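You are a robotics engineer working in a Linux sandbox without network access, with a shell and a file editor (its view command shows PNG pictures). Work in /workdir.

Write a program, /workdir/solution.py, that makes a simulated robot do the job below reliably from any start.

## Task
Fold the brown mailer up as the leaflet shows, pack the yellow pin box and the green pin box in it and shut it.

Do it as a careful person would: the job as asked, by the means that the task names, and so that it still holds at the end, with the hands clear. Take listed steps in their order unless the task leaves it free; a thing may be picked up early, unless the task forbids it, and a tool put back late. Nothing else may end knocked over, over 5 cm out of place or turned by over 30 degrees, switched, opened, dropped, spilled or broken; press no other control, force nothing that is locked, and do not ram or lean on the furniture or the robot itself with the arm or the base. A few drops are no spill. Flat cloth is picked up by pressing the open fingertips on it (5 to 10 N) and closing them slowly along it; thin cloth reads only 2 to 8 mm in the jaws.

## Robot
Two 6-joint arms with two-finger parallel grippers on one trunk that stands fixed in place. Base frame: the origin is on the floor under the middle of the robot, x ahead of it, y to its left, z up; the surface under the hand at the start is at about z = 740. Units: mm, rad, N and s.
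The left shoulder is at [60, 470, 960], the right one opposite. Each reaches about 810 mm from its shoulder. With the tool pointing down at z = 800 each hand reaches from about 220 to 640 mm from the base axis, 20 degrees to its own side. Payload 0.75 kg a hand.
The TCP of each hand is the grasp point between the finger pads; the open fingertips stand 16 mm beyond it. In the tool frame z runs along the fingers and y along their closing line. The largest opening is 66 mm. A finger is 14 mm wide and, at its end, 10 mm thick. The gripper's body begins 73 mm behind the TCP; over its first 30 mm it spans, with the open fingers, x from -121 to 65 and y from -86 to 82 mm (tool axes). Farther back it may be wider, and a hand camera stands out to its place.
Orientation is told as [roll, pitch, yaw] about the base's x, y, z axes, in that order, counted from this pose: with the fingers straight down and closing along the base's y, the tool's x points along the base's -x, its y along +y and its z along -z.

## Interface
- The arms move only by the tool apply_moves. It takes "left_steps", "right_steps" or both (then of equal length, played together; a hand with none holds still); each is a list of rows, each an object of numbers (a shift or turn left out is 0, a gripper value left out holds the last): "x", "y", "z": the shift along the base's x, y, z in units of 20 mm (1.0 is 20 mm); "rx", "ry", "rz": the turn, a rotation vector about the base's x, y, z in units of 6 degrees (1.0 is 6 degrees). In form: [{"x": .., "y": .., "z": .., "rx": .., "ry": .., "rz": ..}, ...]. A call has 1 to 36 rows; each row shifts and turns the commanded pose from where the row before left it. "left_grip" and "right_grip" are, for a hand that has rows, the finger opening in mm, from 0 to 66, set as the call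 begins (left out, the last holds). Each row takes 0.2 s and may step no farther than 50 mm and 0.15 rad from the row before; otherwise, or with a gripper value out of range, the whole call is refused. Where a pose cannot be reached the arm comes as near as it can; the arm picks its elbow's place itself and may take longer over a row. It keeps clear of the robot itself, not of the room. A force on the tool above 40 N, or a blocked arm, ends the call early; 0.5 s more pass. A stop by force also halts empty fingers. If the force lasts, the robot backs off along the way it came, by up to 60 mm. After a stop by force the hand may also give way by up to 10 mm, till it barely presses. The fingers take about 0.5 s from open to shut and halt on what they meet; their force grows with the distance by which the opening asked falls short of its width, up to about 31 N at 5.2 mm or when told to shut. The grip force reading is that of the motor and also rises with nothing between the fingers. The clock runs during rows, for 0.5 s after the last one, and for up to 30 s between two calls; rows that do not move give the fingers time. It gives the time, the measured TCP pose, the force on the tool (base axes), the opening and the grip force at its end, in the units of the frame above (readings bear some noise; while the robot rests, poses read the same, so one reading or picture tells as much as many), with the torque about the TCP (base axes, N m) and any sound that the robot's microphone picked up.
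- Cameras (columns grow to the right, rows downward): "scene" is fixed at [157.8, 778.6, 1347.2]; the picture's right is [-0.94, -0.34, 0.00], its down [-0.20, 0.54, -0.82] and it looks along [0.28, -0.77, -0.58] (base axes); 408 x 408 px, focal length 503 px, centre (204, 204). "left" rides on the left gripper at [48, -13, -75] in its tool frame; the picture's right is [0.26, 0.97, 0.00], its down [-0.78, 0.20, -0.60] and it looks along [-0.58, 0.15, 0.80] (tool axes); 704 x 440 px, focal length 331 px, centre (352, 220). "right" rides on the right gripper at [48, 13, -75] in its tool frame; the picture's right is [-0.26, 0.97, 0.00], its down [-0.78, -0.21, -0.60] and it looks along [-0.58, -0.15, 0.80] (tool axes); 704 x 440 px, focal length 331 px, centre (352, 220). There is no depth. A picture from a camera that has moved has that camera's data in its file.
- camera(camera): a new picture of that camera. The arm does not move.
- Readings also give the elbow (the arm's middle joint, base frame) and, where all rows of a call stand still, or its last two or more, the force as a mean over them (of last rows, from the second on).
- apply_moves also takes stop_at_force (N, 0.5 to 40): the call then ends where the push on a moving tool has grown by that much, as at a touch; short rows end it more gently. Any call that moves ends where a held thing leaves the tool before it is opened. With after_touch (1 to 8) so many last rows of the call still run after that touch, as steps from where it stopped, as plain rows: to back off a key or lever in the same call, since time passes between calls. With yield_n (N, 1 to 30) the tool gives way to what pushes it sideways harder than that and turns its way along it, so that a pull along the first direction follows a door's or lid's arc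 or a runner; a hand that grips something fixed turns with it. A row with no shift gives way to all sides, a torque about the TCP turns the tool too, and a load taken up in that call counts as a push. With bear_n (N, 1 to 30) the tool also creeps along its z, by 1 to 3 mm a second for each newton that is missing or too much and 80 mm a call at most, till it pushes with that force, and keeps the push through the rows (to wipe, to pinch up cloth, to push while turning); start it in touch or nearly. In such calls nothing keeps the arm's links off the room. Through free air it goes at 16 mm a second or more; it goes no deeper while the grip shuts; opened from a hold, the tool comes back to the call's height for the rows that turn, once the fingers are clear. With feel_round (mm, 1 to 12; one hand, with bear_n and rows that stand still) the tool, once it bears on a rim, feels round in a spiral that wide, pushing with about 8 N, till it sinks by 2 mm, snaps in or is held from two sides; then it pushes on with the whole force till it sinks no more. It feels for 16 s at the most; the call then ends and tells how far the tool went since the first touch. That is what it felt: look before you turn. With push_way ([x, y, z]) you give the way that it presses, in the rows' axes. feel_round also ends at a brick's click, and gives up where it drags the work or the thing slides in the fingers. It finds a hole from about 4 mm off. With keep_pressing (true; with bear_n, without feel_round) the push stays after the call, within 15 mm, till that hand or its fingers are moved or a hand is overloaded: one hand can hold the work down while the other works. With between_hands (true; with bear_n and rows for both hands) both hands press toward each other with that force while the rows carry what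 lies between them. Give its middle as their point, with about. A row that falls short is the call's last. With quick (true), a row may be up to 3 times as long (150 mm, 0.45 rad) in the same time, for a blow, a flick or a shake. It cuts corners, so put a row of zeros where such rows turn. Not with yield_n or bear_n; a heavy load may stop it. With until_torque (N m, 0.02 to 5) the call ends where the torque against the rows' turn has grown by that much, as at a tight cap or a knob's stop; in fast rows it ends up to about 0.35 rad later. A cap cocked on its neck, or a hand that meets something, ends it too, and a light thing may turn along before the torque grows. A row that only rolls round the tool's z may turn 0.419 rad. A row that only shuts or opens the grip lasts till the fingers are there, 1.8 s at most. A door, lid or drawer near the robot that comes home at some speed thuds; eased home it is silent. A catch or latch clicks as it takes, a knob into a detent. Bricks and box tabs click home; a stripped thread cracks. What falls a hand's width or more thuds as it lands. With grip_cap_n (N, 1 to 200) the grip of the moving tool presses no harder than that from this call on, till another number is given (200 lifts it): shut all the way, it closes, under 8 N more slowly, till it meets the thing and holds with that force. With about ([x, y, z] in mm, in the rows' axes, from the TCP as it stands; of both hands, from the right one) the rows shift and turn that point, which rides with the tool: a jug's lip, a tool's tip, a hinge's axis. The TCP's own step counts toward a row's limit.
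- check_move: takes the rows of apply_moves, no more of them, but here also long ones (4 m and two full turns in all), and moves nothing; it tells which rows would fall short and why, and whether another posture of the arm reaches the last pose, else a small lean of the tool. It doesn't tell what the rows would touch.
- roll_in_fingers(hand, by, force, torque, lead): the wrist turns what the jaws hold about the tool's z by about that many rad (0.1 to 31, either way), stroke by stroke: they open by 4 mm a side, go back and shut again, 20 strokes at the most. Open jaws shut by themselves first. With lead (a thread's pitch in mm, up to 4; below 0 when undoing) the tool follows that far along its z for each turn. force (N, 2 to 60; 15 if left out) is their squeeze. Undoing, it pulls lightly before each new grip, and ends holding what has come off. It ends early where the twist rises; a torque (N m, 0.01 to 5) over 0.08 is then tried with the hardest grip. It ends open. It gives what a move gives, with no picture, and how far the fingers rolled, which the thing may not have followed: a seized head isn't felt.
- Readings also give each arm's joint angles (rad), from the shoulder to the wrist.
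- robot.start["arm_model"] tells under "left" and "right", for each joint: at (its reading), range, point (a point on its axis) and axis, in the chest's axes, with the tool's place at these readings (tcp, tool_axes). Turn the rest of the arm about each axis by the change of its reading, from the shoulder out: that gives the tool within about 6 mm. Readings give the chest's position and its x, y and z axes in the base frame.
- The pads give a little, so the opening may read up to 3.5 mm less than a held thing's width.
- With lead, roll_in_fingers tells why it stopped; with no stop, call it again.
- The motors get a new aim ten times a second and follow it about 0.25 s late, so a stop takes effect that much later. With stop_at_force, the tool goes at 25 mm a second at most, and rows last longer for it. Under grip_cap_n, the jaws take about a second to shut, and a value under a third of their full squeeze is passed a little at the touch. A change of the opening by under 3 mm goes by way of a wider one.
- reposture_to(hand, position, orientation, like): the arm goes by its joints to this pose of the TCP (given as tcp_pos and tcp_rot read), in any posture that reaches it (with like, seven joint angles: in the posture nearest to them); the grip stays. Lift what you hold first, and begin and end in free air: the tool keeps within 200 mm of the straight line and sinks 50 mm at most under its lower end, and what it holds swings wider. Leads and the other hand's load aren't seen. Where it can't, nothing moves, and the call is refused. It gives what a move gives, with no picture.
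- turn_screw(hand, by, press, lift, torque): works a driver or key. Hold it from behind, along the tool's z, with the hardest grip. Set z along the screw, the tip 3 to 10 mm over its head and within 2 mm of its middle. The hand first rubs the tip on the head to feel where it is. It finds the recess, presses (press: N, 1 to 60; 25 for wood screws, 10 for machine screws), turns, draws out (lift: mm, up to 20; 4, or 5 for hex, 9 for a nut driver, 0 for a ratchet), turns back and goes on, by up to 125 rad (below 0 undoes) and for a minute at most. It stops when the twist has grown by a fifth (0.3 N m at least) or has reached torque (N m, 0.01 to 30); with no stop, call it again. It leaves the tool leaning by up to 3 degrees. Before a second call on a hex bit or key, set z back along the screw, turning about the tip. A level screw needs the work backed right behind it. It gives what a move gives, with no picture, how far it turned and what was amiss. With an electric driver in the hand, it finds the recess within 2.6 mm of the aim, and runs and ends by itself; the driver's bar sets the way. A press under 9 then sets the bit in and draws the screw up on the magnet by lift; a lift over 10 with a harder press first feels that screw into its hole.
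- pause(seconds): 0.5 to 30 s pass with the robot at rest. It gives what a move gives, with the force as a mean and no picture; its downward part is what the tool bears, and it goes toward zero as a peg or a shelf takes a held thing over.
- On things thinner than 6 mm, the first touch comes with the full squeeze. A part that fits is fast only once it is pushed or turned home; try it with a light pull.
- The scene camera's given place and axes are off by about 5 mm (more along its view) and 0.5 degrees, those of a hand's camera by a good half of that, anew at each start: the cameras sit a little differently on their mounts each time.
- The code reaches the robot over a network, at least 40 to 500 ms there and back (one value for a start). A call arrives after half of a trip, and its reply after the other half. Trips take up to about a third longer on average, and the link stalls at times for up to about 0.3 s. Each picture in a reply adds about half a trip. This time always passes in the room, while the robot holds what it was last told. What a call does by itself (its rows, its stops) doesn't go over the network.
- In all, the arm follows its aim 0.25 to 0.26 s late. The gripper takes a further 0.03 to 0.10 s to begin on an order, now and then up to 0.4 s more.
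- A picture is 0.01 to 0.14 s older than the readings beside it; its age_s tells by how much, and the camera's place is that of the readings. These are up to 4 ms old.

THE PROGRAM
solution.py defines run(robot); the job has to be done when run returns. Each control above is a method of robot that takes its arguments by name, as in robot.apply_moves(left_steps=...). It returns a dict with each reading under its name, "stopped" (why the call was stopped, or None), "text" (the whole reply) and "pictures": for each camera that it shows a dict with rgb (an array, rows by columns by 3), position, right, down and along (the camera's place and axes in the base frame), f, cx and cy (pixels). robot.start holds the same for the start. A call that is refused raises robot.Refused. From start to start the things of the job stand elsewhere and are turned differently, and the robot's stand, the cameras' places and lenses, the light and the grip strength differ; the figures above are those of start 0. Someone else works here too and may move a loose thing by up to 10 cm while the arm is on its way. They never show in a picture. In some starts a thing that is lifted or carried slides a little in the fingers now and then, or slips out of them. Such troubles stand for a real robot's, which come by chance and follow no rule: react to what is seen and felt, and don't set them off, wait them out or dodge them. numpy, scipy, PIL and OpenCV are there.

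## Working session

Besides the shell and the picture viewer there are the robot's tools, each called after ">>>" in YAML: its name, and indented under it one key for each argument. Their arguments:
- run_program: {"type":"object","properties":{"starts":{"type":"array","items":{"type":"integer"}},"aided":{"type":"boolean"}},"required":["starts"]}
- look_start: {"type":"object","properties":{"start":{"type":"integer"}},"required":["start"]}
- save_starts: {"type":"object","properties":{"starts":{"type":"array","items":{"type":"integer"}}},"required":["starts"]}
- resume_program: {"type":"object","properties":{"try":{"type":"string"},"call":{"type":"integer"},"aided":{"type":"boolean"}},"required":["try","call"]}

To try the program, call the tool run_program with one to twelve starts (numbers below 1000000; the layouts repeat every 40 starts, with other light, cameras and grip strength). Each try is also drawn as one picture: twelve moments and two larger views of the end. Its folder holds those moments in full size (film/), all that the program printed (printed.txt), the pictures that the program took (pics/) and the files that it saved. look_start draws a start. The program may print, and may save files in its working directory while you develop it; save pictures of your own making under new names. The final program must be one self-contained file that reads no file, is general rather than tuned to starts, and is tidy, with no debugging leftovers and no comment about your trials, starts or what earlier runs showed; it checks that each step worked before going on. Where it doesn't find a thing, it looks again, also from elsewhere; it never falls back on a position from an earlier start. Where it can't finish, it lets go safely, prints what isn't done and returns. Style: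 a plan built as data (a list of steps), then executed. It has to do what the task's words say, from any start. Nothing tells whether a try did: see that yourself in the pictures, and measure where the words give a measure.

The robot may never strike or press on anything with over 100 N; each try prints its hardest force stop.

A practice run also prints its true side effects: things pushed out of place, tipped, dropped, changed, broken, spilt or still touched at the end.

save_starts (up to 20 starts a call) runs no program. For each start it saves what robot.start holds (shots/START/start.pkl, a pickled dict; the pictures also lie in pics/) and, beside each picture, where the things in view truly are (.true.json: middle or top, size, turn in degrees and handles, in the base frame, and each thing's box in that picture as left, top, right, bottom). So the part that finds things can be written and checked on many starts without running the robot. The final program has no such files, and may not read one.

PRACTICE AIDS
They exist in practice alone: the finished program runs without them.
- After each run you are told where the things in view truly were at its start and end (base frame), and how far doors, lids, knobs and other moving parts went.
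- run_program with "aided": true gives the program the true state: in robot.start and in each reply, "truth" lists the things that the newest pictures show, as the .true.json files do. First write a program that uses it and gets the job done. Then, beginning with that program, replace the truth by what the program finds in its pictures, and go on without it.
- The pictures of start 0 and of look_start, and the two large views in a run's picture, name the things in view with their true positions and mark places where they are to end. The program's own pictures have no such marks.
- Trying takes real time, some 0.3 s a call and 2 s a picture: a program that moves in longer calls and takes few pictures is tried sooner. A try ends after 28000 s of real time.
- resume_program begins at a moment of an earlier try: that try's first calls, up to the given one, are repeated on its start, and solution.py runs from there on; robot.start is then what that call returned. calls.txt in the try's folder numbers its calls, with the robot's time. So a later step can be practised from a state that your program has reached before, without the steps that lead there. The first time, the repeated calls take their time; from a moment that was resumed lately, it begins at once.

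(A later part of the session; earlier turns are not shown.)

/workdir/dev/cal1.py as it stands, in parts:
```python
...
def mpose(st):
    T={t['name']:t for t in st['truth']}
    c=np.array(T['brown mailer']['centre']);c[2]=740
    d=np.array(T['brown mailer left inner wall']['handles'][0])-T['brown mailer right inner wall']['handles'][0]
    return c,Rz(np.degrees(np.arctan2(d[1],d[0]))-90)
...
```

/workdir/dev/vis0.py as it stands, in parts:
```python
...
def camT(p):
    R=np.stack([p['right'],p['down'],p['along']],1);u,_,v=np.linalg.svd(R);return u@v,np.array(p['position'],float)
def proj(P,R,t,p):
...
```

View /workdir/dev/s.png

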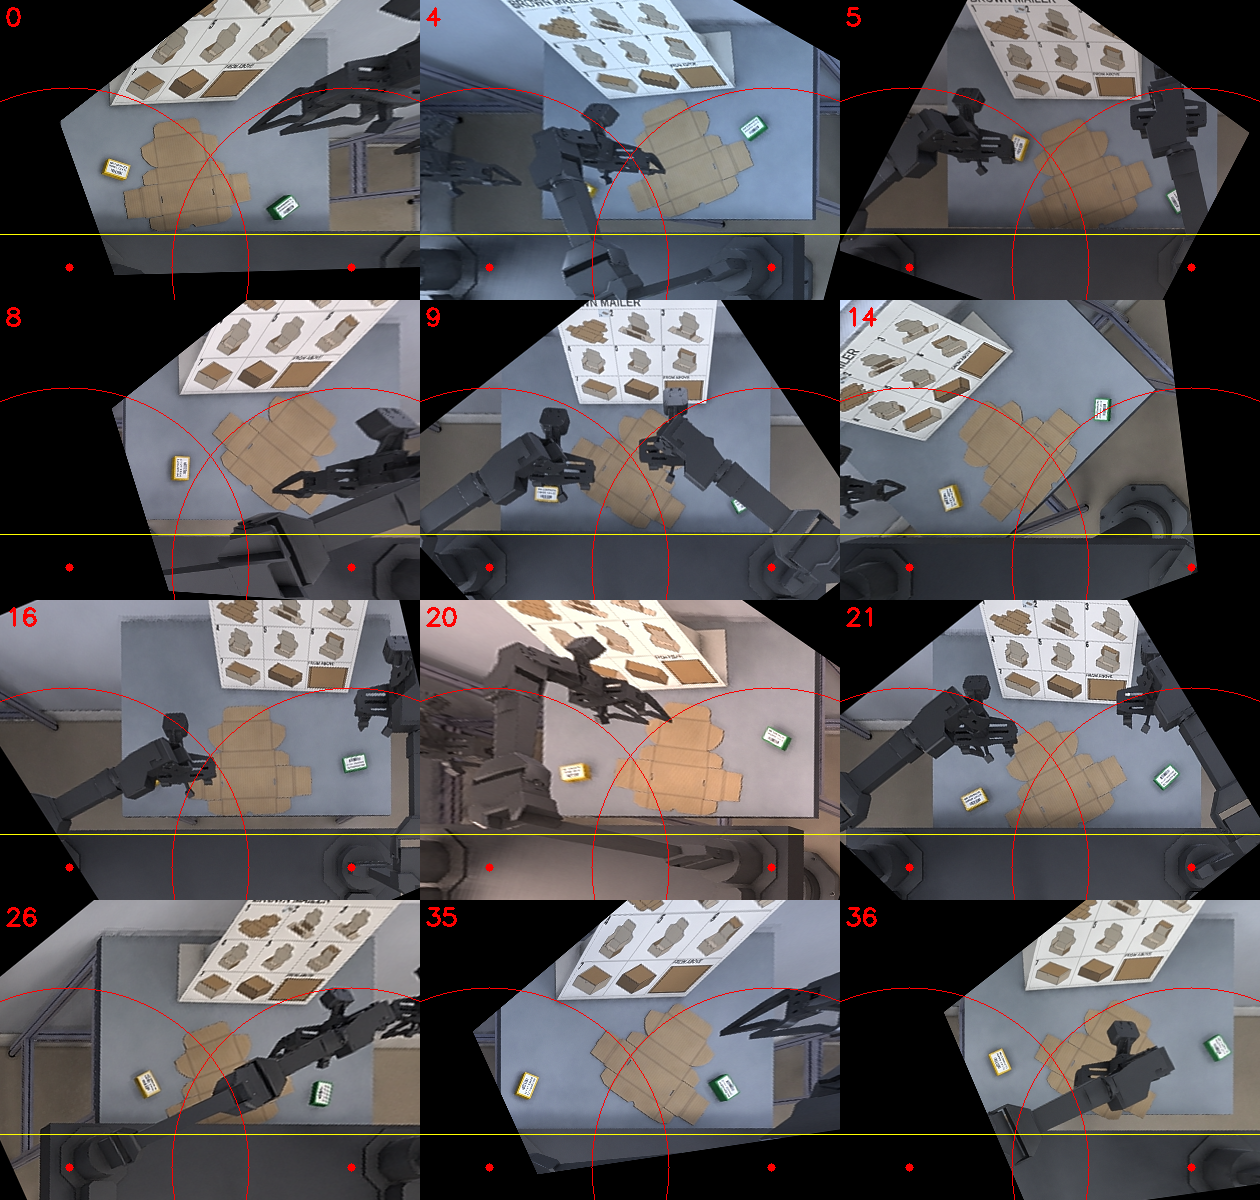

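```bash
cd /workdir; mkdir -p src; cat > src/a_kin.py <<'E'
import cv2
import numpy as np
from scipy import ndimage
from scipy.spatial.transform import Rotation

HANDS = ("left", "right")
SIDE = {"left": 1, "right": -1}
OTHER = {"left": "right", "right": "left"}
DOWN = np.diag([-1.0, 1.0, -1.0])   # tool axes with the fingers straight down
TIP = np.array([3.0, 0.0, 16.0])    # middle between the fingertips' ends, in the tool frame
JOINTS = [0, 1, 3, 4, 5, 6]         # the readings list a seventh joint that never moves
UP = np.array([0.0, 0.0, 1.0])


class Trouble(Exception):
    """A step cannot be carried out, or did not work."""


# ------------------------------------------------------------------ geometry

def vec(*values):
    return np.array(values, float)


def unit(v):
    return np.asarray(v, float) / np.linalg.norm(v)


def skew(a):
    return np.array([[0, -a[2], a[1]], [a[2], 0, -a[0]], [-a[1], a[0], 0]], float)


def turn(rotvec):
    return cv2.Rodrigues(np.asarray(rotvec, float))[0]


def rotvec(rot):
    return Rotation.from_matrix(rot).as_rotvec()


def rot_x(deg):
    return turn([np.radians(deg), 0, 0])


def rot_y(deg):
    return turn([0, np.radians(deg), 0])


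def rot_z(deg):
    return turn([0, 0, np.radians(deg)])


def orthonormal(m):
    u, _, v = np.linalg.svd(m)
    return u @ v


def frame(rot=None, pos=(0, 0, 0)):
    """A 4 x 4 pose."""
    t = np.eye(4)
    if rot is not None:
        t[:3, :3] = rot
    t[:3, 3] = pos
    return t


def inverse(t):
    return frame(t[:3, :3].T, -t[:3, :3].T @ t[:3, 3])


def apply(t, points):
    return np.asarray(points, float) @ t[:3, :3].T + t[:3, 3]


def gap(a, b):
    """The shift and the rotation vector that lead from pose a to pose b."""
    return np.r_[b[:3, 3] - a[:3, 3], rotvec(b[:3, :3] @ a[:3, :3].T)]


def moved(t, step):
    return frame(turn(step[3:]) @ t[:3, :3], t[:3, 3] + step[:3])


def heading(t):
    return np.degrees(np.arctan2(t[1, 0], t[0, 0]))


def cosd(deg):
    return np.cos(np.radians(deg))


def sind(deg):
    return np.sin(np.radians(deg))


# ------------------------------------------------------------------ one arm

class Arm:
    """Kinematics of one arm, its reading errors, and the commands that cancel its friction and sag.

    All poses are those of the point between the fingertips' ends, with the tool's axes.
    """

    MASSES = ((1, 0.79, 1, 2, 0.7), (2, 0.32, 2, 4, 0.35), (3, 0.41, 2, 4, 0.85), (4, 0.72, 4, 5, 0.9))
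    LOWER = np.array([-3.0, -1.75, 0.2, -3.0, -1.78, -2.95])
    UPPER = np.array([3.0, 1.15, 3.05, 3.0, 2.15, 2.95])

    def __init__(self, start, hand):
        model = start["arm_model"][hand]
        chest = frame(np.array(start["chest axes"]).T, start["chest position"])
        self.hand = hand
        self.home = np.array(model["at"])[JOINTS]
        self.points = apply(chest, np.array(model["point"])[JOINTS])
        self.axes = np.array([unit(chest[:3, :3] @ model["axis"][j]) for j in JOINTS])
        self.tool = chest @ frame(orthonormal(np.array(model["tool_axes"]).T), model["tcp"]) @ frame(pos=TIP)
        self.offset = np.zeros(6)       # true minus read joint angles
        self.mount = np.eye(4)          # correction of the hand camera's pose in the tool frame
        self.read(start)
        self.goal = self.q.copy()       # where the joints were last meant to be
        self.aim = self.forward(self.q)[0]      # the sum of all rows sent so far
        self.slip = np.zeros(6)         # which way each joint's friction is loaded, -1 to 1
        # Servo model, learnt on the way: offset of the aim (6), friction band (6), sag per N m (6).
        self.servo = np.r_[0, 0, 9, np.radians([-0.85 * SIDE[hand], -0.7, 0]),
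                           np.radians([0.1, 1.0, 0.4, 0.22, 0.25, 0.15]), np.radians([0, 0.2, 0.07, 0.3, 0.6, 0])]
        self.aim_doubt = np.r_[3, 3, 5, np.radians([0.5, 0.5, 0.3])] ** 2
        self.servo_cov = np.diag(np.r_[self.aim_doubt, np.radians([0.04, 0.2, 0.15, 0.06, 0.06, 0.06]) ** 2,
                                       np.radians([0, 0.05, 0.05, 0.3, 0.3, 0]) ** 2])

    def forward(self, q):
        """Pose, Jacobian and the joints' places for joint angles q."""
        rot, pos = np.eye(3), np.zeros(3)
        points, axes = np.empty((6, 3)), np.empty((6, 3))
        for j in range(6):
            points[j], axes[j] = rot @ self.points[j] + pos, rot @ self.axes[j]
            rot = rot @ turn(self.axes[j] * (q[j] - self.home[j]))
            pos = points[j] - rot @ self.points[j]
        pose = frame(rot, pos) @ self.tool
        return pose, np.vstack([np.cross(axes, pose[:3, 3] - points).T, axes.T]), points

    def solve(self, pose, seed):
        """Joint angles near the seed that give the pose, or None."""
        q = np.array(seed, float)
        for _ in range(40):
            now, jac, _ = self.forward(q)
            error = gap(now, pose)
            if abs(error[:3]).max() < 0.05 and abs(error[3:]).max() < 3e-4:
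                return q
            step = np.linalg.lstsq(jac, error, rcond=None)[0]
            q += step * min(1.0, 0.35 / abs(step).max())
        return None

    def joints_for(self, pose, seed):
        """The readings at which the hand truly has this pose, or None if it is out of reach."""
        q = self.solve(pose, seed + self.offset)
        if q is None or (q - self.offset < self.LOWER).any() or (q - self.offset > self.UPPER).any():
            return None
        return q - self.offset

    def read(self, reply):
        rot = Rotation.from_euler("xyz", reply[self.hand + "_tcp_rot"]).as_matrix() @ DOWN
        self.read_pose = frame(rot, reply[self.hand + "_tcp_pos"]) @ frame(pos=TIP)
        coarse = np.array(reply[self.hand + "_joint angles"])[JOINTS]
        fine = self.solve(self.read_pose, coarse)
        self.q = coarse if fine is None else fine
        self.opening = reply[self.hand + "_grip_width"]

    @property
    def pose(self):
        """Where the hand truly is."""
        return self.forward(self.q + self.offset)[0]

    @property
    def goal_pose(self):
        return self.forward(self.goal + self.offset)[0]

    def _lead_terms(self, q):
        """How far the aim must lead the joints at q, as a linear map of the servo model."""
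        pose, jac, points = self.forward(q)
        load = np.zeros(6)
        for link, mass, a, b, share in self.MASSES:
            arms = points[a] + share * (points[b] - points[a]) - points[:link + 1]
            load[:link + 1] += (np.cross(arms, [0, 0, -0.00981 * mass]) * jac[3:, :link + 1].T).sum(1)
        carried = np.eye(6)
        carried[3:, 3:] = pose[:3, :3] @ self.tool[:3, :3].T
        return pose, np.c_[-carried, jac * self.slip, -jac * load], jac

    def rows_for(self, path):
        """Rows that take the joints along the path."""
        rows = []
        tcp = frame(pos=-TIP)
        for q in path:
            self.slip = np.clip(self.slip + (q - self.goal) / 0.0006, -1, 1)
            self.goal = q
            pose, terms, _ = self._lead_terms(q)
            aim = moved(pose, terms @ self.servo)
            step = gap(self.aim @ tcp, aim @ tcp)
            step *= min(1.0, 49 / max(np.linalg.norm(step[:3]), 1e-9), 0.148 / max(np.linalg.norm(step[3:]), 1e-9))
            self.aim = moved(self.aim @ tcp, step) @ frame(pos=TIP)
            rows.append(dict(zip(("x", "y", "z", "rx", "ry", "rz"),
                                 map(float, np.r_[step[:3] / 20, np.degrees(step[3:]) / 6]))))
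        return rows

    def learn(self, before):
        """Update the servo model after a move through free air."""
        pose, terms, jac = self._lead_terms(self.q)
        sliding = (self.q - before) * self.slip > 0.002
        self.servo_cov[:6, :6] += np.diag(self.aim_doubt) * 0.01
        noise = np.diag(np.r_[0.8, 0.8, 0.8, 0.003, 0.003, 0.003] ** 2)
        noise += (jac * np.where(sliding, 0.2, 1.2) ** 2 * self.servo[6:12] ** 2) @ jac.T
        gain = self.servo_cov @ terms.T @ np.linalg.inv(terms @ self.servo_cov @ terms.T + noise)
        self.servo += gain @ (gap(pose, self.aim) - terms @ self.servo)
        self.servo_cov -= gain @ terms @ self.servo_cov

    def lose_aim(self):
        """The controller has changed the aim by itself: take it up again where the arm stands."""
        self.goal, self.slip = self.q.copy(), np.zeros(6)
        pose, terms, _ = self._lead_terms(self.q)
        self.aim = moved(pose, terms @ self.servo)
        self.servo_cov[:6, :6] += np.diag(self.aim_doubt) * 4
E
cat > src/b_hands.py <<'E'


# ------------------------------------------------------------------ both hands

class Hands:
    """Moves the two hands along paths of true poses and takes pictures."""

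    def __init__(self, robot):
        self.robot = robot
        self.arms = {hand: Arm(robot.start, hand) for hand in HANDS}
        self.reply = robot.start

    def _send(self, paths, free, **options):
        before = {hand: self.arms[hand].q for hand in paths}
        rows = {hand + "_steps": self.arms[hand].rows_for(path) for hand, path in paths.items()}
        self.reply = self.robot.apply_moves(**rows, **options)
        for arm in self.arms.values():
            arm.read(self.reply)
        short = [key for key in self.reply if "out of reach" in key]
        for hand in paths:
            if self.reply["stopped"] or any(key.startswith(hand) for key in short):
                self.arms[hand].lose_aim()
            elif hand in free:
                self.arms[hand].learn(before[hand])
        if self.reply["stopped"]:
            raise Trouble("a move was stopped: " + self.reply["stopped"])
        if short:
            raise Trouble(short[0] + ": " + self.reply[short[0]])

    def trace(self, ways, step, seeds=None):
        """Joint paths, of equal length, along straight pieces through each hand's poses."""
        paths = {hand: [] for hand in ways}
        seeds = dict(seeds or {hand: self.arms[hand].goal for hand in ways})
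        last = {hand: self.arms[hand].forward(seeds[hand] + self.arms[hand].offset)[0] for hand in ways}
        for k in range(max(map(len, ways.values()))):
            gaps = {hand: gap(last[hand], way[min(k, len(way) - 1)]) for hand, way in ways.items()}
            count = max(max(np.linalg.norm(g[:3]) / step, np.linalg.norm(g[3:]) / min(0.11, 0.015 * step))
                        for g in gaps.values())
            count = max(1, int(np.ceil(count - 0.05)))
            for hand, g in gaps.items():
                for share in np.arange(1, count + 1) / count:
                    q = self.arms[hand].joints_for(moved(last[hand], g * share), seeds[hand])
                    if q is None or abs(q - seeds[hand]).max() > 0.7:
                        raise Trouble("the %s hand cannot reach a place that it needs" % hand)
                    paths[hand].append(q)
                    seeds[hand] = q
                last[hand] = moved(last[hand], g)
        return paths

    def play(self, paths, free=(), grips=None, **options):
        options.update({hand + "_grip": float(width) for hand, width in (grips or {}).items()})
        length = len(next(iter(paths.values())))
        calls = -(-length // 36)
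        for k in range(calls):
            part = slice(k * length // calls, (k + 1) * length // calls)
            self._send({hand: path[part] for hand, path in paths.items()}, free, **options)

    def move(self, ways, step=25, touching=(), grips=None, settle=None, **options):
        """Move each hand through its poses, step mm a row. Hands that are touching something keep their push."""
        ways = {hand: way if isinstance(way, list) else [way] for hand, way in ways.items()}
        free = [hand for hand in ways if hand not in touching]
        for hand in free:
            self.arms[hand].goal = self.arms[hand].q.copy()
        self.play(self.trace(ways, step), free, grips, **options)
        for _ in range(3 if settle else 0):
            off = [hand for hand in free if np.linalg.norm(gap(self.arms[hand].pose, ways[hand][-1])[:3]) > settle]
            if not off:
                break
            self.move({hand: ways[hand][-1] for hand in off}, step=2)

    def grip(self, grips, **options):
        """Set the openings while the hands stand still."""
        self.play({hand: [self.arms[hand].goal] for hand in grips}, grips=grips, **options)

    def look(self, name):
        return View(self.robot.camera(camera=name)["pictures"][name], self.arms.get(name))
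E
cat > src/c_vision.py <<'E'


# ------------------------------------------------------------------ pictures

class View:
    """One picture, with what is needed to project into it."""

    def __init__(self, picture, arm=None):
        self.rgb = np.asarray(picture["rgb"])
        self.focal = picture["f"]
        self.centre = vec(picture["cx"] - 0.5, picture["cy"] - 0.5)
        axes = np.stack([picture["right"], picture["down"], picture["along"]], 1)
        self.given = frame(orthonormal(axes), picture["position"])
        self.arm = arm
        if arm:
            self.q, self.opening = arm.q.copy(), arm.opening
            self.on_tool = inverse(arm.read_pose) @ self.given
        smooth = cv2.GaussianBlur(self.rgb.astype(np.float32), (0, 0), 0.7)
        self.light = smooth.mean(2)
        self.warm = smooth[..., 0] - smooth[..., 2]

    @property
    def pose(self):
        """The camera's pose by the calibration as it stands."""
        if not self.arm:
            return self.given
        return self.arm.forward(self.q + self.arm.offset)[0] @ self.on_tool @ self.arm.mount

    def project(self, points):
        """Pixels of points given in the camera's frame."""
        return points[..., :2] / np.maximum(points[..., 2:], 1.0) * self.focal + self.centre

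    def sample(self, image, pixels, outside=np.nan, order=1):
        return ndimage.map_coordinates(image, [pixels[..., 1], pixels[..., 0]], order=order, cval=outside)

    def own_fingers(self):
        """Mask of the pixels that the camera's own hand may cover."""
        mask = np.zeros(self.light.shape, np.uint8)
        to_camera = inverse(self.on_tool @ self.arm.mount)
        for side in (1, -1):
            pixels = self.project(apply(to_camera, finger_corners(side, self.opening, 58)))
            cv2.fillConvexPoly(mask, cv2.convexHull(np.clip(pixels, -5000, 5000).astype(np.int32)), 1)
        return cv2.dilate(mask, np.ones((21, 21), np.uint8)).astype(np.float32)


def finger_corners(side, opening, length):
    """Corners of a finger's last stretch, a tapering wedge, in the fingertip frame."""
    return np.array([[x, side * (opening / 2 + y), -s] for s in (0, length)
                     for x in (-5 - 0.42 * s, 5 + 0.18 * s) for y in (0.138 * s, 1.7 + 0.5 * s)])


def find_edges(view, image, points, along, outward, reach, blocked=None, least=1.5):
    """Look for a fall of the image's value across model edges, given in the camera's frame.

    Returns which samples found one, the pixels found and the edges' normals in the picture.
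    """
    pixels = view.project(points)
    tangent = view.project(points + 0.1 * along) - pixels
    normal = np.c_[-tangent[:, 1], tangent[:, 0]] / (np.linalg.norm(tangent, axis=1)[:, None] + 1e-9)
    normal *= np.sign(((view.project(points + 0.1 * outward) - pixels) * normal).sum(1))[:, None]
    span = np.arange(-reach - 2, reach + 2.01, 0.5)
    line = pixels[:, None] + normal[:, None] * span[None, :, None]
    fall = -ndimage.gaussian_filter1d(view.sample(image, line), 2, axis=1, order=1, mode="nearest", truncate=2.5)
    if blocked is not None:
        fall[view.sample(blocked, line, 1, 0) > 0] = np.nan
    rows, middle = np.arange(len(points)), len(span) // 2
    best = np.nan_to_num(fall[:, 3:-3], nan=-1e9).argmax(1) + 3
    before, peak, after = fall[rows, best - 1], fall[rows, best], fall[rows, best + 1]
    seen = np.isfinite(fall[:, middle]) & (points[:, 2] > 15)
    found = seen & (peak > least) & (peak >= before) & (peak >= after)
    shift = span[best] + np.nan_to_num(0.25 * (before - after) / np.minimum(before - 2 * peak + after, -1e-6))
    return seen, found, pixels + normal * shift[:, None], normal


def edge_terms(view, points, targets, normal):
    """Pixel errors of edge points, and how they change with a small move of the camera in its own frame."""
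    error = ((targets - view.project(points)) * normal).sum(1)
    depth = np.maximum(points[:, 2:], 1.0)
    pull = view.focal / depth * np.c_[normal, -(normal * points[:, :2]).sum(1, keepdims=True) / depth]
    return error, np.c_[-pull, np.cross(pull, points)]


def nudged(pose, step):
    return pose @ frame(turn(step[3:]), step[:3])


# ------------------------------------------------------------------ the flat blank

CARD = 3.0
# Left half of the blank's outline. The mailer's frame lies on the table under the middle of the base,
# with x toward the lid and y to the left.
HALF_OUTLINE = np.array([
    (-106.3, 10), (-106.3, 89.8), (-104.3, 89.8), (-103, 112), (-88.3, 137.2), (-56, 137.2), (-53, 134), (-53, 93),
    (-51.5, 93), (-51.5, 148.2), (-48.9, 148.2), (-45.8, 208.1), (-8, 208.1), (-8, 210.5), (8, 210.5), (8, 208.1),
    (45.8, 208.1), (48.9, 148.2), (51.5, 148.2), (51.5, 93), (53, 93), (53, 134), (56, 137.2), (88.3, 137.2),
    (103, 112), (104.3, 89.8), (106.6, 89.8), (106.6, 82.7), (110, 82.7), (111.5, 89), (116.8, 100.7), (129, 112.9),
    (141.5, 122.1), (151.7, 128.1), (184.2, 128.1), (200.1, 82.8), (206, 82.8), (206, 77.5), (236, 77.6),
    (244.8, 75), (251.6, 69), (255.8, 60.4), (255.8, 0)])
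OUTLINE = np.vstack([HALF_OUTLINE, (HALF_OUTLINE * [1, -1])[-2::-1]])


def outline_samples():
    """Points on the blank's free edges, with their outward normals."""
    points, normals = [], []
    for a, b in zip(OUTLINE, OUTLINE[1:]):
        length = np.linalg.norm(b - a)
        slit = 50 < abs(a[0]) < 54 and a[0] == b[0]
        if length > 6 and not slit:
            for s in np.arange(2, length - 1.9, 3):
                points.append(a + (b - a) * s / length)
                normals.append([(a[1] - b[1]) / length, (b[0] - a[0]) / length])
    return np.array(points), np.array(normals)


def fit_blank(view, camera, reaches):
    """Refine the camera's pose in the mailer's frame on the flat blank's outline.

    Returns the pose, its information matrix, and how many of the edge samples in view agree with it.
    """
    flat, normals = outline_samples()
    zero = np.zeros(len(flat))
    blocked = view.own_fingers()
    for reach in reaches:
        facing = ((camera[:2, 3] - flat) * normals).sum(1) > 0
        model = np.c_[flat, np.where(facing, 0, CARD)]
        rot = camera[:3, :3]
        seen, found, targets, normal = find_edges(
            view, view.warm, apply(inverse(camera), model), np.c_[normals[:, 1], -normals[:, 0], zero] @ rot,
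            np.c_[normals, zero] @ rot, reach, blocked)
        if found.sum() < 30:
            return camera, np.zeros((6, 6)), 0, seen.sum()
        scale = max(reach / 6, 0.5)
        damping = np.diag([1e-2] * 3 + [1e3] * 3) * (4 * scale ** 2 if reach > 8 else 0.01)
        for _ in range(4):
            error, jac = edge_terms(view, apply(inverse(camera), model[found]), targets[found], normal[found])
            weight = 1 / (1 + (error / scale) ** 2)
            info = jac.T @ (jac * weight[:, None])
            camera = nudged(camera, np.linalg.solve(info + damping, jac.T @ (weight * error)))
    return camera, info / 9, int((abs(error) < 1.2).sum()), seen.sum()


def fit_fingers(views):
    """Where the hand camera is in the fingertip frame, from the fingers' outline: pose and information matrix."""
    view = views[0]
    light = np.minimum(np.max([v.light for v in views], 0), 110)
    points, along, outward = [], [], []
    for side in (1, -1):
        y = side * view.opening / 2
        for first, way, spots, out in (
                ((-5, y, 0), (1, 0, 0), np.arange(2, 8.1, 0.5), (0, 0, 1)),
                ((-5, y, 0), (-0.42, side * 0.138, -1), np.arange(2, 15), (-1, 0, 0)),
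                ((5, y + side * 1.7, 0), (0.176, side * 0.54, -1), np.arange(2, 15), (1, 0, 0))):
            points += [np.add(first, np.multiply(way, s)) for s in spots]
            along += [way] * len(spots)
            outward += [out] * len(spots)
    points, along, outward = np.array(points), np.array(along, float), np.array(outward, float)
    camera = view.on_tool
    for reach in (22, 14, 8, 4, 3):
        rot = camera[:3, :3]
        _, found, targets, normal = find_edges(view, -light, apply(inverse(camera), points), along @ rot,
                                               outward @ rot, reach)
        for _ in range(4):
            error, jac = edge_terms(view, apply(inverse(camera), points[found]), targets[found], normal[found])
            weight = 1 / (1 + (error / max(reach / 4, 0.7)) ** 2)
            info = jac.T @ (jac * weight[:, None])
            step = np.linalg.solve(info[:3, :3] + 0.01 * np.eye(3), (jac.T @ (weight * error))[:3])
            camera = nudged(camera, np.r_[step, 0, 0, 0])
    good = (abs(error) < 1.5).sum() > 0.7 * len(points)
    return camera, info / 30 * good


def calibrate(arms, blank, sightings, fingers):
    """Solve for both arms' joint offsets and camera mounts and the blank's pose; returns that pose.

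    sightings: (view, camera pose in the mailer's frame, information); fingers: per hand, fit_fingers' result.
    """
    spread = np.r_[np.tile(np.r_[0.04, 0.004, 0.004, 0.07, 0.05, 0.07, 2.5, 2.5, 2.5, 0.006, 0.006, 0.006], 2),
                   100, 100, 3, 1]
    x = np.r_[np.zeros(24), 0, 0, 0, 0]
    for k, hand in enumerate(HANDS):
        x[12 * k:12 * k + 12] = np.r_[arms[hand].offset, gap(np.eye(4), arms[hand].mount)]
    floor = np.diag([0.4] * 3 + [0.0015] * 3) ** 2
    for round_ in range(7):
        lhs, rhs = np.diag(spread ** -2), -x / spread ** 2
        place = moved(blank, np.r_[x[24:27], 0, 0, x[27]])
        for k, hand in enumerate(HANDS):
            arms[hand].offset = x[12 * k:12 * k + 6].copy()
            arms[hand].mount = nudged(np.eye(4), x[12 * k + 6:12 * k + 12])
        for view, camera, info in sightings:
            k = 12 * HANDS.index(view.arm.hand)
            pose, (tip, arm_jac, _) = view.pose, view.arm.forward(view.q + view.arm.offset)
            to_camera = np.kron(np.eye(2), pose[:3, :3].T)
            lever = np.eye(6)
            lever[:3, 3:] = -skew(pose[:3, 3] - tip[:3, 3])
            jac = np.zeros((6, 28))
            jac[:, k:k + 6], jac[:, k + 6:k + 12] = to_camera @ lever @ arm_jac, np.eye(6)
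            jac[:, 24:] = -to_camera @ np.c_[np.eye(6)[:, :3], np.r_[np.cross(UP, pose[:3, 3] - place[:3, 3]), UP]]
            error = to_camera @ gap(pose, place @ camera)
            weight = np.linalg.inv(np.linalg.inv(info) + floor)
            if round_ > 2:
                weight /= 1 + error @ weight @ error / 30
            lhs, rhs = lhs + jac.T @ weight @ jac, rhs + jac.T @ weight @ error
        for hand, (view, camera, info) in fingers.items():
            part = slice(12 * HANDS.index(hand) + 6, 12 * HANDS.index(hand) + 12)
            lhs[part, part] += info
            rhs[part] += info @ gap(np.eye(4), inverse(view.on_tool @ arms[hand].mount) @ camera)
        x += np.linalg.solve(lhs, rhs)
    return place
E
cat > dev/t_cal.py <<'E'
import sys,pickle,time;sys.path.insert(0,'dev')
exec(''.join(open('src/'+f).read() for f in('a_kin.py','b_hands.py','c_vision.py')))
np.set_printoptions(precision=2,suppress=True,linewidth=200)
from cal1 import mpose
for run in('38','11'):
  st,out=pickle.load(open(f'runs/006_start{run}/out.pkl','rb'));c,Rm=mpose(st);B=frame(Rm,c)
  arms={h:Arm(st,h) for h in HANDS};S=[];t=time.time()
  for h,p,R,r,cam in out:
    arms[h].read(r);v=View(cam,arms[h]);C,info,n,seen=fit_blank(v,inverse(B)@v.pose,(40,30,20,12,8,5,4,4))
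    if n>.6*seen and n>60: S.append((v,C,info))
    else: print('bad',n,seen)
  print(len(S),time.time()-t)
  ref=None
  for sel in (slice(None),slice(0,4),slice(4,8),slice(8,12),slice(12,16),slice(16,20)):
    s=sum([[x for x in S if x[0].arm.hand==h][sel] for h in HANDS],[]);F={}
    for h in HANDS:
        V=[x[0] for x in s if x[0].arm.hand==h];F[h]=(V[0],)+fit_fingers(V);arms[h].offset=np.zeros(6);arms[h].mount=np.eye(4)
    P=calibrate(arms,B,s,F)
    tips=np.array([(inverse(P)@v.arm.forward(v.q+v.arm.offset)[0])[:3,3] for v,_,_ in S])
    if ref is None: ref=tips
    print(gap(B,P)[:3],[(np.degrees(arms[h].offset),arms[h].mount[:3,3],F[h][2].any()) for h in HANDS],'err',np.sqrt(((tips-ref)**2).mean(0)))
E
python3 dev/t_cal.py | sed 's/array//g;s/np.//g'
```

```text
52 3.156975030899048
[ 3.91 -2.79  1.1 ] [(([ 2.3 ,  0.01,  0.02, -4.1 , -3.27,  1.98]), ([-2.36, -0.29,  2.29]), True_), (([-2.08, -0.11,  0.16,  2.69,  1.07, -1.11]), ([-0.48,  0.63,  3.97]), True_)] err [0. 0. 0.]
[ 3.76 -2.04  1.2 ] [(([ 2.28,  0.05, -0.06, -4.11, -3.13,  1.79]), ([-2.56, -0.28,  1.83]), True_), (([-1.92,  0.01,  0.04,  2.63,  1.11, -0.71]), ([-0.86,  0.6 ,  3.82]), True_)] err [0.5  0.54 0.43]
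[ 5.99 -2.15  0.81] [(([ 2.16,  0.12, -0.01, -4.13, -3.4 ,  1.52]), ([-0.53,  0.61,  2.63]), True_), (([-2.05, -0.03,  0.15,  2.55,  0.83, -0.82]), ([-1.1 ,  1.27,  4.59]), True_)] err [1.06 0.49 0.41]
[ 4.42 -1.04  1.96] [(([ 2.09,  0.08,  0.07, -4.16, -3.34,  1.74]), ([-2.94,  2.16,  0.39]), True_), (([-1.92, -0.11,  0.06,  2.63,  0.89, -0.81]), ([-0.33,  2.59,  3.98]), True_)] err [0.94 0.46 1.22]
[ 4.54 -2.56  1.33] [(([ 2.18,  0.16, -0.07, -4.12, -3.29,  1.84]), ([-2.08,  0.1 ,  1.42]), True_), (([-2.04, -0.05,  0.14,  2.79,  1.  , -1.06]), ([-1.21,  1.62,  3.67]), True_)] err [0.67 0.3  0.83]
[ 5.03 -3.05  1.09] [(([ 2.22,  0.11, -0.05, -4.14, -3.29,  1.95]), ([-3.44,  0.25,  1.98]), True_), (([-2.06, -0.09, -0.06,  2.41,  1.26, -0.77]), ([-1.43,  0.77,  4.18]), True_)] err [0.47 0.45 0.65]
52 2.5626885890960693
[-1.88  1.49  0.59] [(([ 1.49,  0.04, -0.11, -4.51,  0.75,  0.63]), ([-2.14, -0.52,  1.5 ]), True_), (([ 2.32,  0.29, -0.17, -5.37, -0.99,  5.02]), ([1.59, 1.45, 2.57]), True_)] err [0. 0. 0.]
[-3.36  2.38  1.35] [(([ 1.52, -0.06,  0.08, -4.46,  0.67,  0.84]), ([-1.67, -0.18,  0.44]), True_), (([ 2.55,  0.2 , -0.09, -5.34, -0.95,  5.31]), ([0.98, 1.55, 2.5 ]), True_)] err [0.7  0.58 0.61]
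[-2.66  2.16  1.43] [(([ 1.56, -0.09,  0.04, -4.59,  0.78,  0.68]), ([-0.79, -0.15,  1.42]), True_), (([ 2.52,  0.2 ,  0.08, -5.42, -1.18,  5.42]), ([1.09, 2.31, 2.26]), True_)] err [0.56 0.34 0.96]
[-0.58 -0.64  4.78] [(([ 0.23,  0.8 , -0.52, -2.33,  2.99, -1.05]), ([-3.53,  2.92,  1.56]), True_), (([ 2.04, -0.11,  0.01, -5.39, -0.86,  4.89]), ([2.09, 3.25, 1.32]), True_)] err [1.99 7.54 6.73]
[-2.92  1.71  1.37] [(([ 1.55, -0.02, -0.12, -4.41,  0.87,  0.61]), ([-1.49, -0.35,  0.98]), True_), (([ 2.58,  0.08,  0.09, -5.42, -1.09,  5.45]), ([0.53, 2.52, 2.28]), True_)] err [0.73 0.69 0.29]
[-1.36  1.13  1.82] [(([ 1.52,  0.01, -0.05, -4.57,  0.66,  0.47]), ([-3.13,  0.99,  1.11]), True_), (([ 2.29,  0.17, -0.06, -5.68, -1.  ,  5.61]), ([0.89, 1.86, 2.25]), True_)] err [0.85 0.48 1.09]
```

```bash
cd /workdir; ls; ls src dev runs; wc -l src/*.py; cat src/a_kin.py
```

```text
dev
pics
runs
shots
solution.py
src
start0
dev:
V.pkl
base.py
cal1.pkl
cal1.py
cal2.py
cal3.py
cal4.py
fing.py
fing2.py
fing3.py
fr.py
geo.py
kin.py
layout.py
m.png
m0.png
m12.png
m24.png
m36.png
mont.py
mont2.py
ortho.png
plot.py
rect.py
s.png
s2.png
sheet.py
t_cal.py
vis0.py

runs:
002_start1
004_start0
005_start0
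006_start11
006_start38
007_start38
008_start11
008_start38
009_start38

src:
a_kin.py
b_hands.py
c_vision.py
  219 src/a_kin.py
   76 src/b_hands.py
  208 src/c_vision.py
  503 total
import cv2
import numpy as np
from scipy import ndimage
from scipy.spatial.transform import Rotation

HANDS = ("left", "right")
SIDE = {"left": 1, "right": -1}
OTHER = {"left": "right", "right": "left"}
DOWN = np.diag([-1.0, 1.0, -1.0])   # tool axes with the fingers straight down
TIP = np.array([3.0, 0.0, 16.0])    # middle between the fingertips' ends, in the tool frame
JOINTS = [0, 1, 3, 4, 5, 6]         # the readings list a seventh joint that never moves
UP = np.array([0.0, 0.0, 1.0])


class Trouble(Exception):
    """A step cannot be carried out, or did not work."""


# ------------------------------------------------------------------ geometry

def vec(*values):
    return np.array(values, float)


def unit(v):
    return np.asarray(v, float) / np.linalg.norm(v)


def skew(a):
    return np.array([[0, -a[2], a[1]], [a[2], 0, -a[0]], [-a[1], a[0], 0]], float)


def turn(rotvec):
    return cv2.Rodrigues(np.asarray(rotvec, float))[0]


def rotvec(rot):
    return Rotation.from_matrix(rot).as_rotvec()


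def rot_x(deg):
    return turn([np.radians(deg), 0, 0])


def rot_y(deg):
    return turn([0, np.radians(deg), 0])


def rot_z(deg):
    return turn([0, 0, np.radians(deg)])


def orthonormal(m):
    u, _, v = np.linalg.svd(m)
    return u @ v


def frame(rot=None, pos=(0, 0, 0)):
    """A 4 x 4 pose."""
    t = np.eye(4)
    if rot is not None:
        t[:3, :3] = rot
    t[:3, 3] = pos
    return t


def inverse(t):
    return frame(t[:3, :3].T, -t[:3, :3].T @ t[:3, 3])


def apply(t, points):
    return np.asarray(points, float) @ t[:3, :3].T + t[:3, 3]


def gap(a, b):
    """The shift and the rotation vector that lead from pose a to pose b."""
    return np.r_[b[:3, 3] - a[:3, 3], rotvec(b[:3, :3] @ a[:3, :3].T)]


def moved(t, step):
    return frame(turn(step[3:]) @ t[:3, :3], t[:3, 3] + step[:3])


def heading(t):
    return np.degrees(np.arctan2(t[1, 0], t[0, 0]))


def cosd(deg):
    return np.cos(np.radians(deg))


def sind(deg):
    return np.sin(np.radians(deg))


# ------------------------------------------------------------------ one arm

class Arm:
    """Kinematics of one arm, its reading errors, and the commands that cancel its friction and sag.

    All poses are those of the point between the fingertips' ends, with the tool's axes.
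    """

    MASSES = ((1, 0.79, 1, 2, 0.7), (2, 0.32, 2, 4, 0.35), (3, 0.41, 2, 4, 0.85), (4, 0.72, 4, 5, 0.9))
    LOWER = np.array([-3.0, -1.75, 0.2, -3.0, -1.78, -2.95])
    UPPER = np.array([3.0, 1.15, 3.05, 3.0, 2.15, 2.95])

    def __init__(self, start, hand):
        model = start["arm_model"][hand]
        chest = frame(np.array(start["chest axes"]).T, start["chest position"])
        self.hand = hand
        self.home = np.array(model["at"])[JOINTS]
        self.points = apply(chest, np.array(model["point"])[JOINTS])
        self.axes = np.array([unit(chest[:3, :3] @ model["axis"][j]) for j in JOINTS])
        self.tool = chest @ frame(orthonormal(np.array(model["tool_axes"]).T), model["tcp"]) @ frame(pos=TIP)
        self.offset = np.zeros(6)       # true minus read joint angles
        self.mount = np.eye(4)          # correction of the hand camera's pose in the tool frame
        self.read(start)
        self.goal = self.q.copy()       # where the joints were last meant to be
        self.aim = self.forward(self.q)[0]      # the sum of all rows sent so far
        self.slip = np.zeros(6)         # which way each joint's friction is loaded, -1 to 1
        # Servo model, learnt on the way: offset of the aim (6), friction band (6), sag per N m (6).
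        self.servo = np.r_[0, 0, 9, np.radians([-0.85 * SIDE[hand], -0.7, 0]),
                           np.radians([0.1, 1.0, 0.4, 0.22, 0.25, 0.15]), np.radians([0, 0.2, 0.07, 0.3, 0.6, 0])]
        self.aim_doubt = np.r_[3, 3, 5, np.radians([0.5, 0.5, 0.3])] ** 2
        self.servo_cov = np.diag(np.r_[self.aim_doubt, np.radians([0.04, 0.2, 0.15, 0.06, 0.06, 0.06]) ** 2,
                                       np.radians([0, 0.05, 0.05, 0.3, 0.3, 0]) ** 2])

    def forward(self, q):
        """Pose, Jacobian and the joints' places for joint angles q."""
        rot, pos = np.eye(3), np.zeros(3)
        points, axes = np.empty((6, 3)), np.empty((6, 3))
        for j in range(6):
            points[j], axes[j] = rot @ self.points[j] + pos, rot @ self.axes[j]
            rot = rot @ turn(self.axes[j] * (q[j] - self.home[j]))
            pos = points[j] - rot @ self.points[j]
        pose = frame(rot, pos) @ self.tool
        return pose, np.vstack([np.cross(axes, pose[:3, 3] - points).T, axes.T]), points

    def solve(self, pose, seed):
        """Joint angles near the seed that give the pose, or None."""
        q = np.array(seed, float)
        for _ in range(40):
            now, jac, _ = self.forward(q)
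            error = gap(now, pose)
            if abs(error[:3]).max() < 0.05 and abs(error[3:]).max() < 3e-4:
                return q
            step = np.linalg.lstsq(jac, error, rcond=None)[0]
            q += step * min(1.0, 0.35 / abs(step).max())
        return None

    def joints_for(self, pose, seed):
        """The readings at which the hand truly has this pose, or None if it is out of reach."""
        q = self.solve(pose, seed + self.offset)
        if q is None or (q - self.offset < self.LOWER).any() or (q - self.offset > self.UPPER).any():
            return None
        return q - self.offset

    def read(self, reply):
        rot = Rotation.from_euler("xyz", reply[self.hand + "_tcp_rot"]).as_matrix() @ DOWN
        self.read_pose = frame(rot, reply[self.hand + "_tcp_pos"]) @ frame(pos=TIP)
        coarse = np.array(reply[self.hand + "_joint angles"])[JOINTS]
        fine = self.solve(self.read_pose, coarse)
        self.q = coarse if fine is None else fine
        self.opening = reply[self.hand + "_grip_width"]

    @property
    def pose(self):
        """Where the hand truly is."""
        return self.forward(self.q + self.offset)[0]

    @property
    def goal_pose(self):
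        return self.forward(self.goal + self.offset)[0]

    def _lead_terms(self, q):
        """How far the aim must lead the joints at q, as a linear map of the servo model."""
        pose, jac, points = self.forward(q)
        load = np.zeros(6)
        for link, mass, a, b, share in self.MASSES:
            arms = points[a] + share * (points[b] - points[a]) - points[:link + 1]
            load[:link + 1] += (np.cross(arms, [0, 0, -0.00981 * mass]) * jac[3:, :link + 1].T).sum(1)
        carried = np.eye(6)
        carried[3:, 3:] = pose[:3, :3] @ self.tool[:3, :3].T
        return pose, np.c_[-carried, jac * self.slip, -jac * load], jac

    def rows_for(self, path):
        """Rows that take the joints along the path."""
        rows = []
        tcp = frame(pos=-TIP)
        for q in path:
            self.slip = np.clip(self.slip + (q - self.goal) / 0.0006, -1, 1)
            self.goal = q
            pose, terms, _ = self._lead_terms(q)
            aim = moved(pose, terms @ self.servo)
            step = gap(self.aim @ tcp, aim @ tcp)
            step *= min(1.0, 49 / max(np.linalg.norm(step[:3]), 1e-9), 0.148 / max(np.linalg.norm(step[3:]), 1e-9))
            self.aim = moved(self.aim @ tcp, step) @ frame(pos=TIP)
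            rows.append(dict(zip(("x", "y", "z", "rx", "ry", "rz"),
                                 map(float, np.r_[step[:3] / 20, np.degrees(step[3:]) / 6]))))
        return rows

    def learn(self, before):
        """Update the servo model after a move through free air."""
        pose, terms, jac = self._lead_terms(self.q)
        sliding = (self.q - before) * self.slip > 0.002
        self.servo_cov[:6, :6] += np.diag(self.aim_doubt) * 0.01
        noise = np.diag(np.r_[0.8, 0.8, 0.8, 0.003, 0.003, 0.003] ** 2)
        noise += (jac * np.where(sliding, 0.2, 1.2) ** 2 * self.servo[6:12] ** 2) @ jac.T
        gain = self.servo_cov @ terms.T @ np.linalg.inv(terms @ self.servo_cov @ terms.T + noise)
        self.servo += gain @ (gap(pose, self.aim) - terms @ self.servo)
        self.servo_cov -= gain @ terms @ self.servo_cov

    def lose_aim(self):
        """The controller has changed the aim by itself: take it up again where the arm stands."""
        self.goal, self.slip = self.q.copy(), np.zeros(6)
        pose, terms, _ = self._lead_terms(self.q)
        self.aim = moved(pose, terms @ self.servo)
        self.servo_cov[:6, :6] += np.diag(self.aim_doubt) * 4
```

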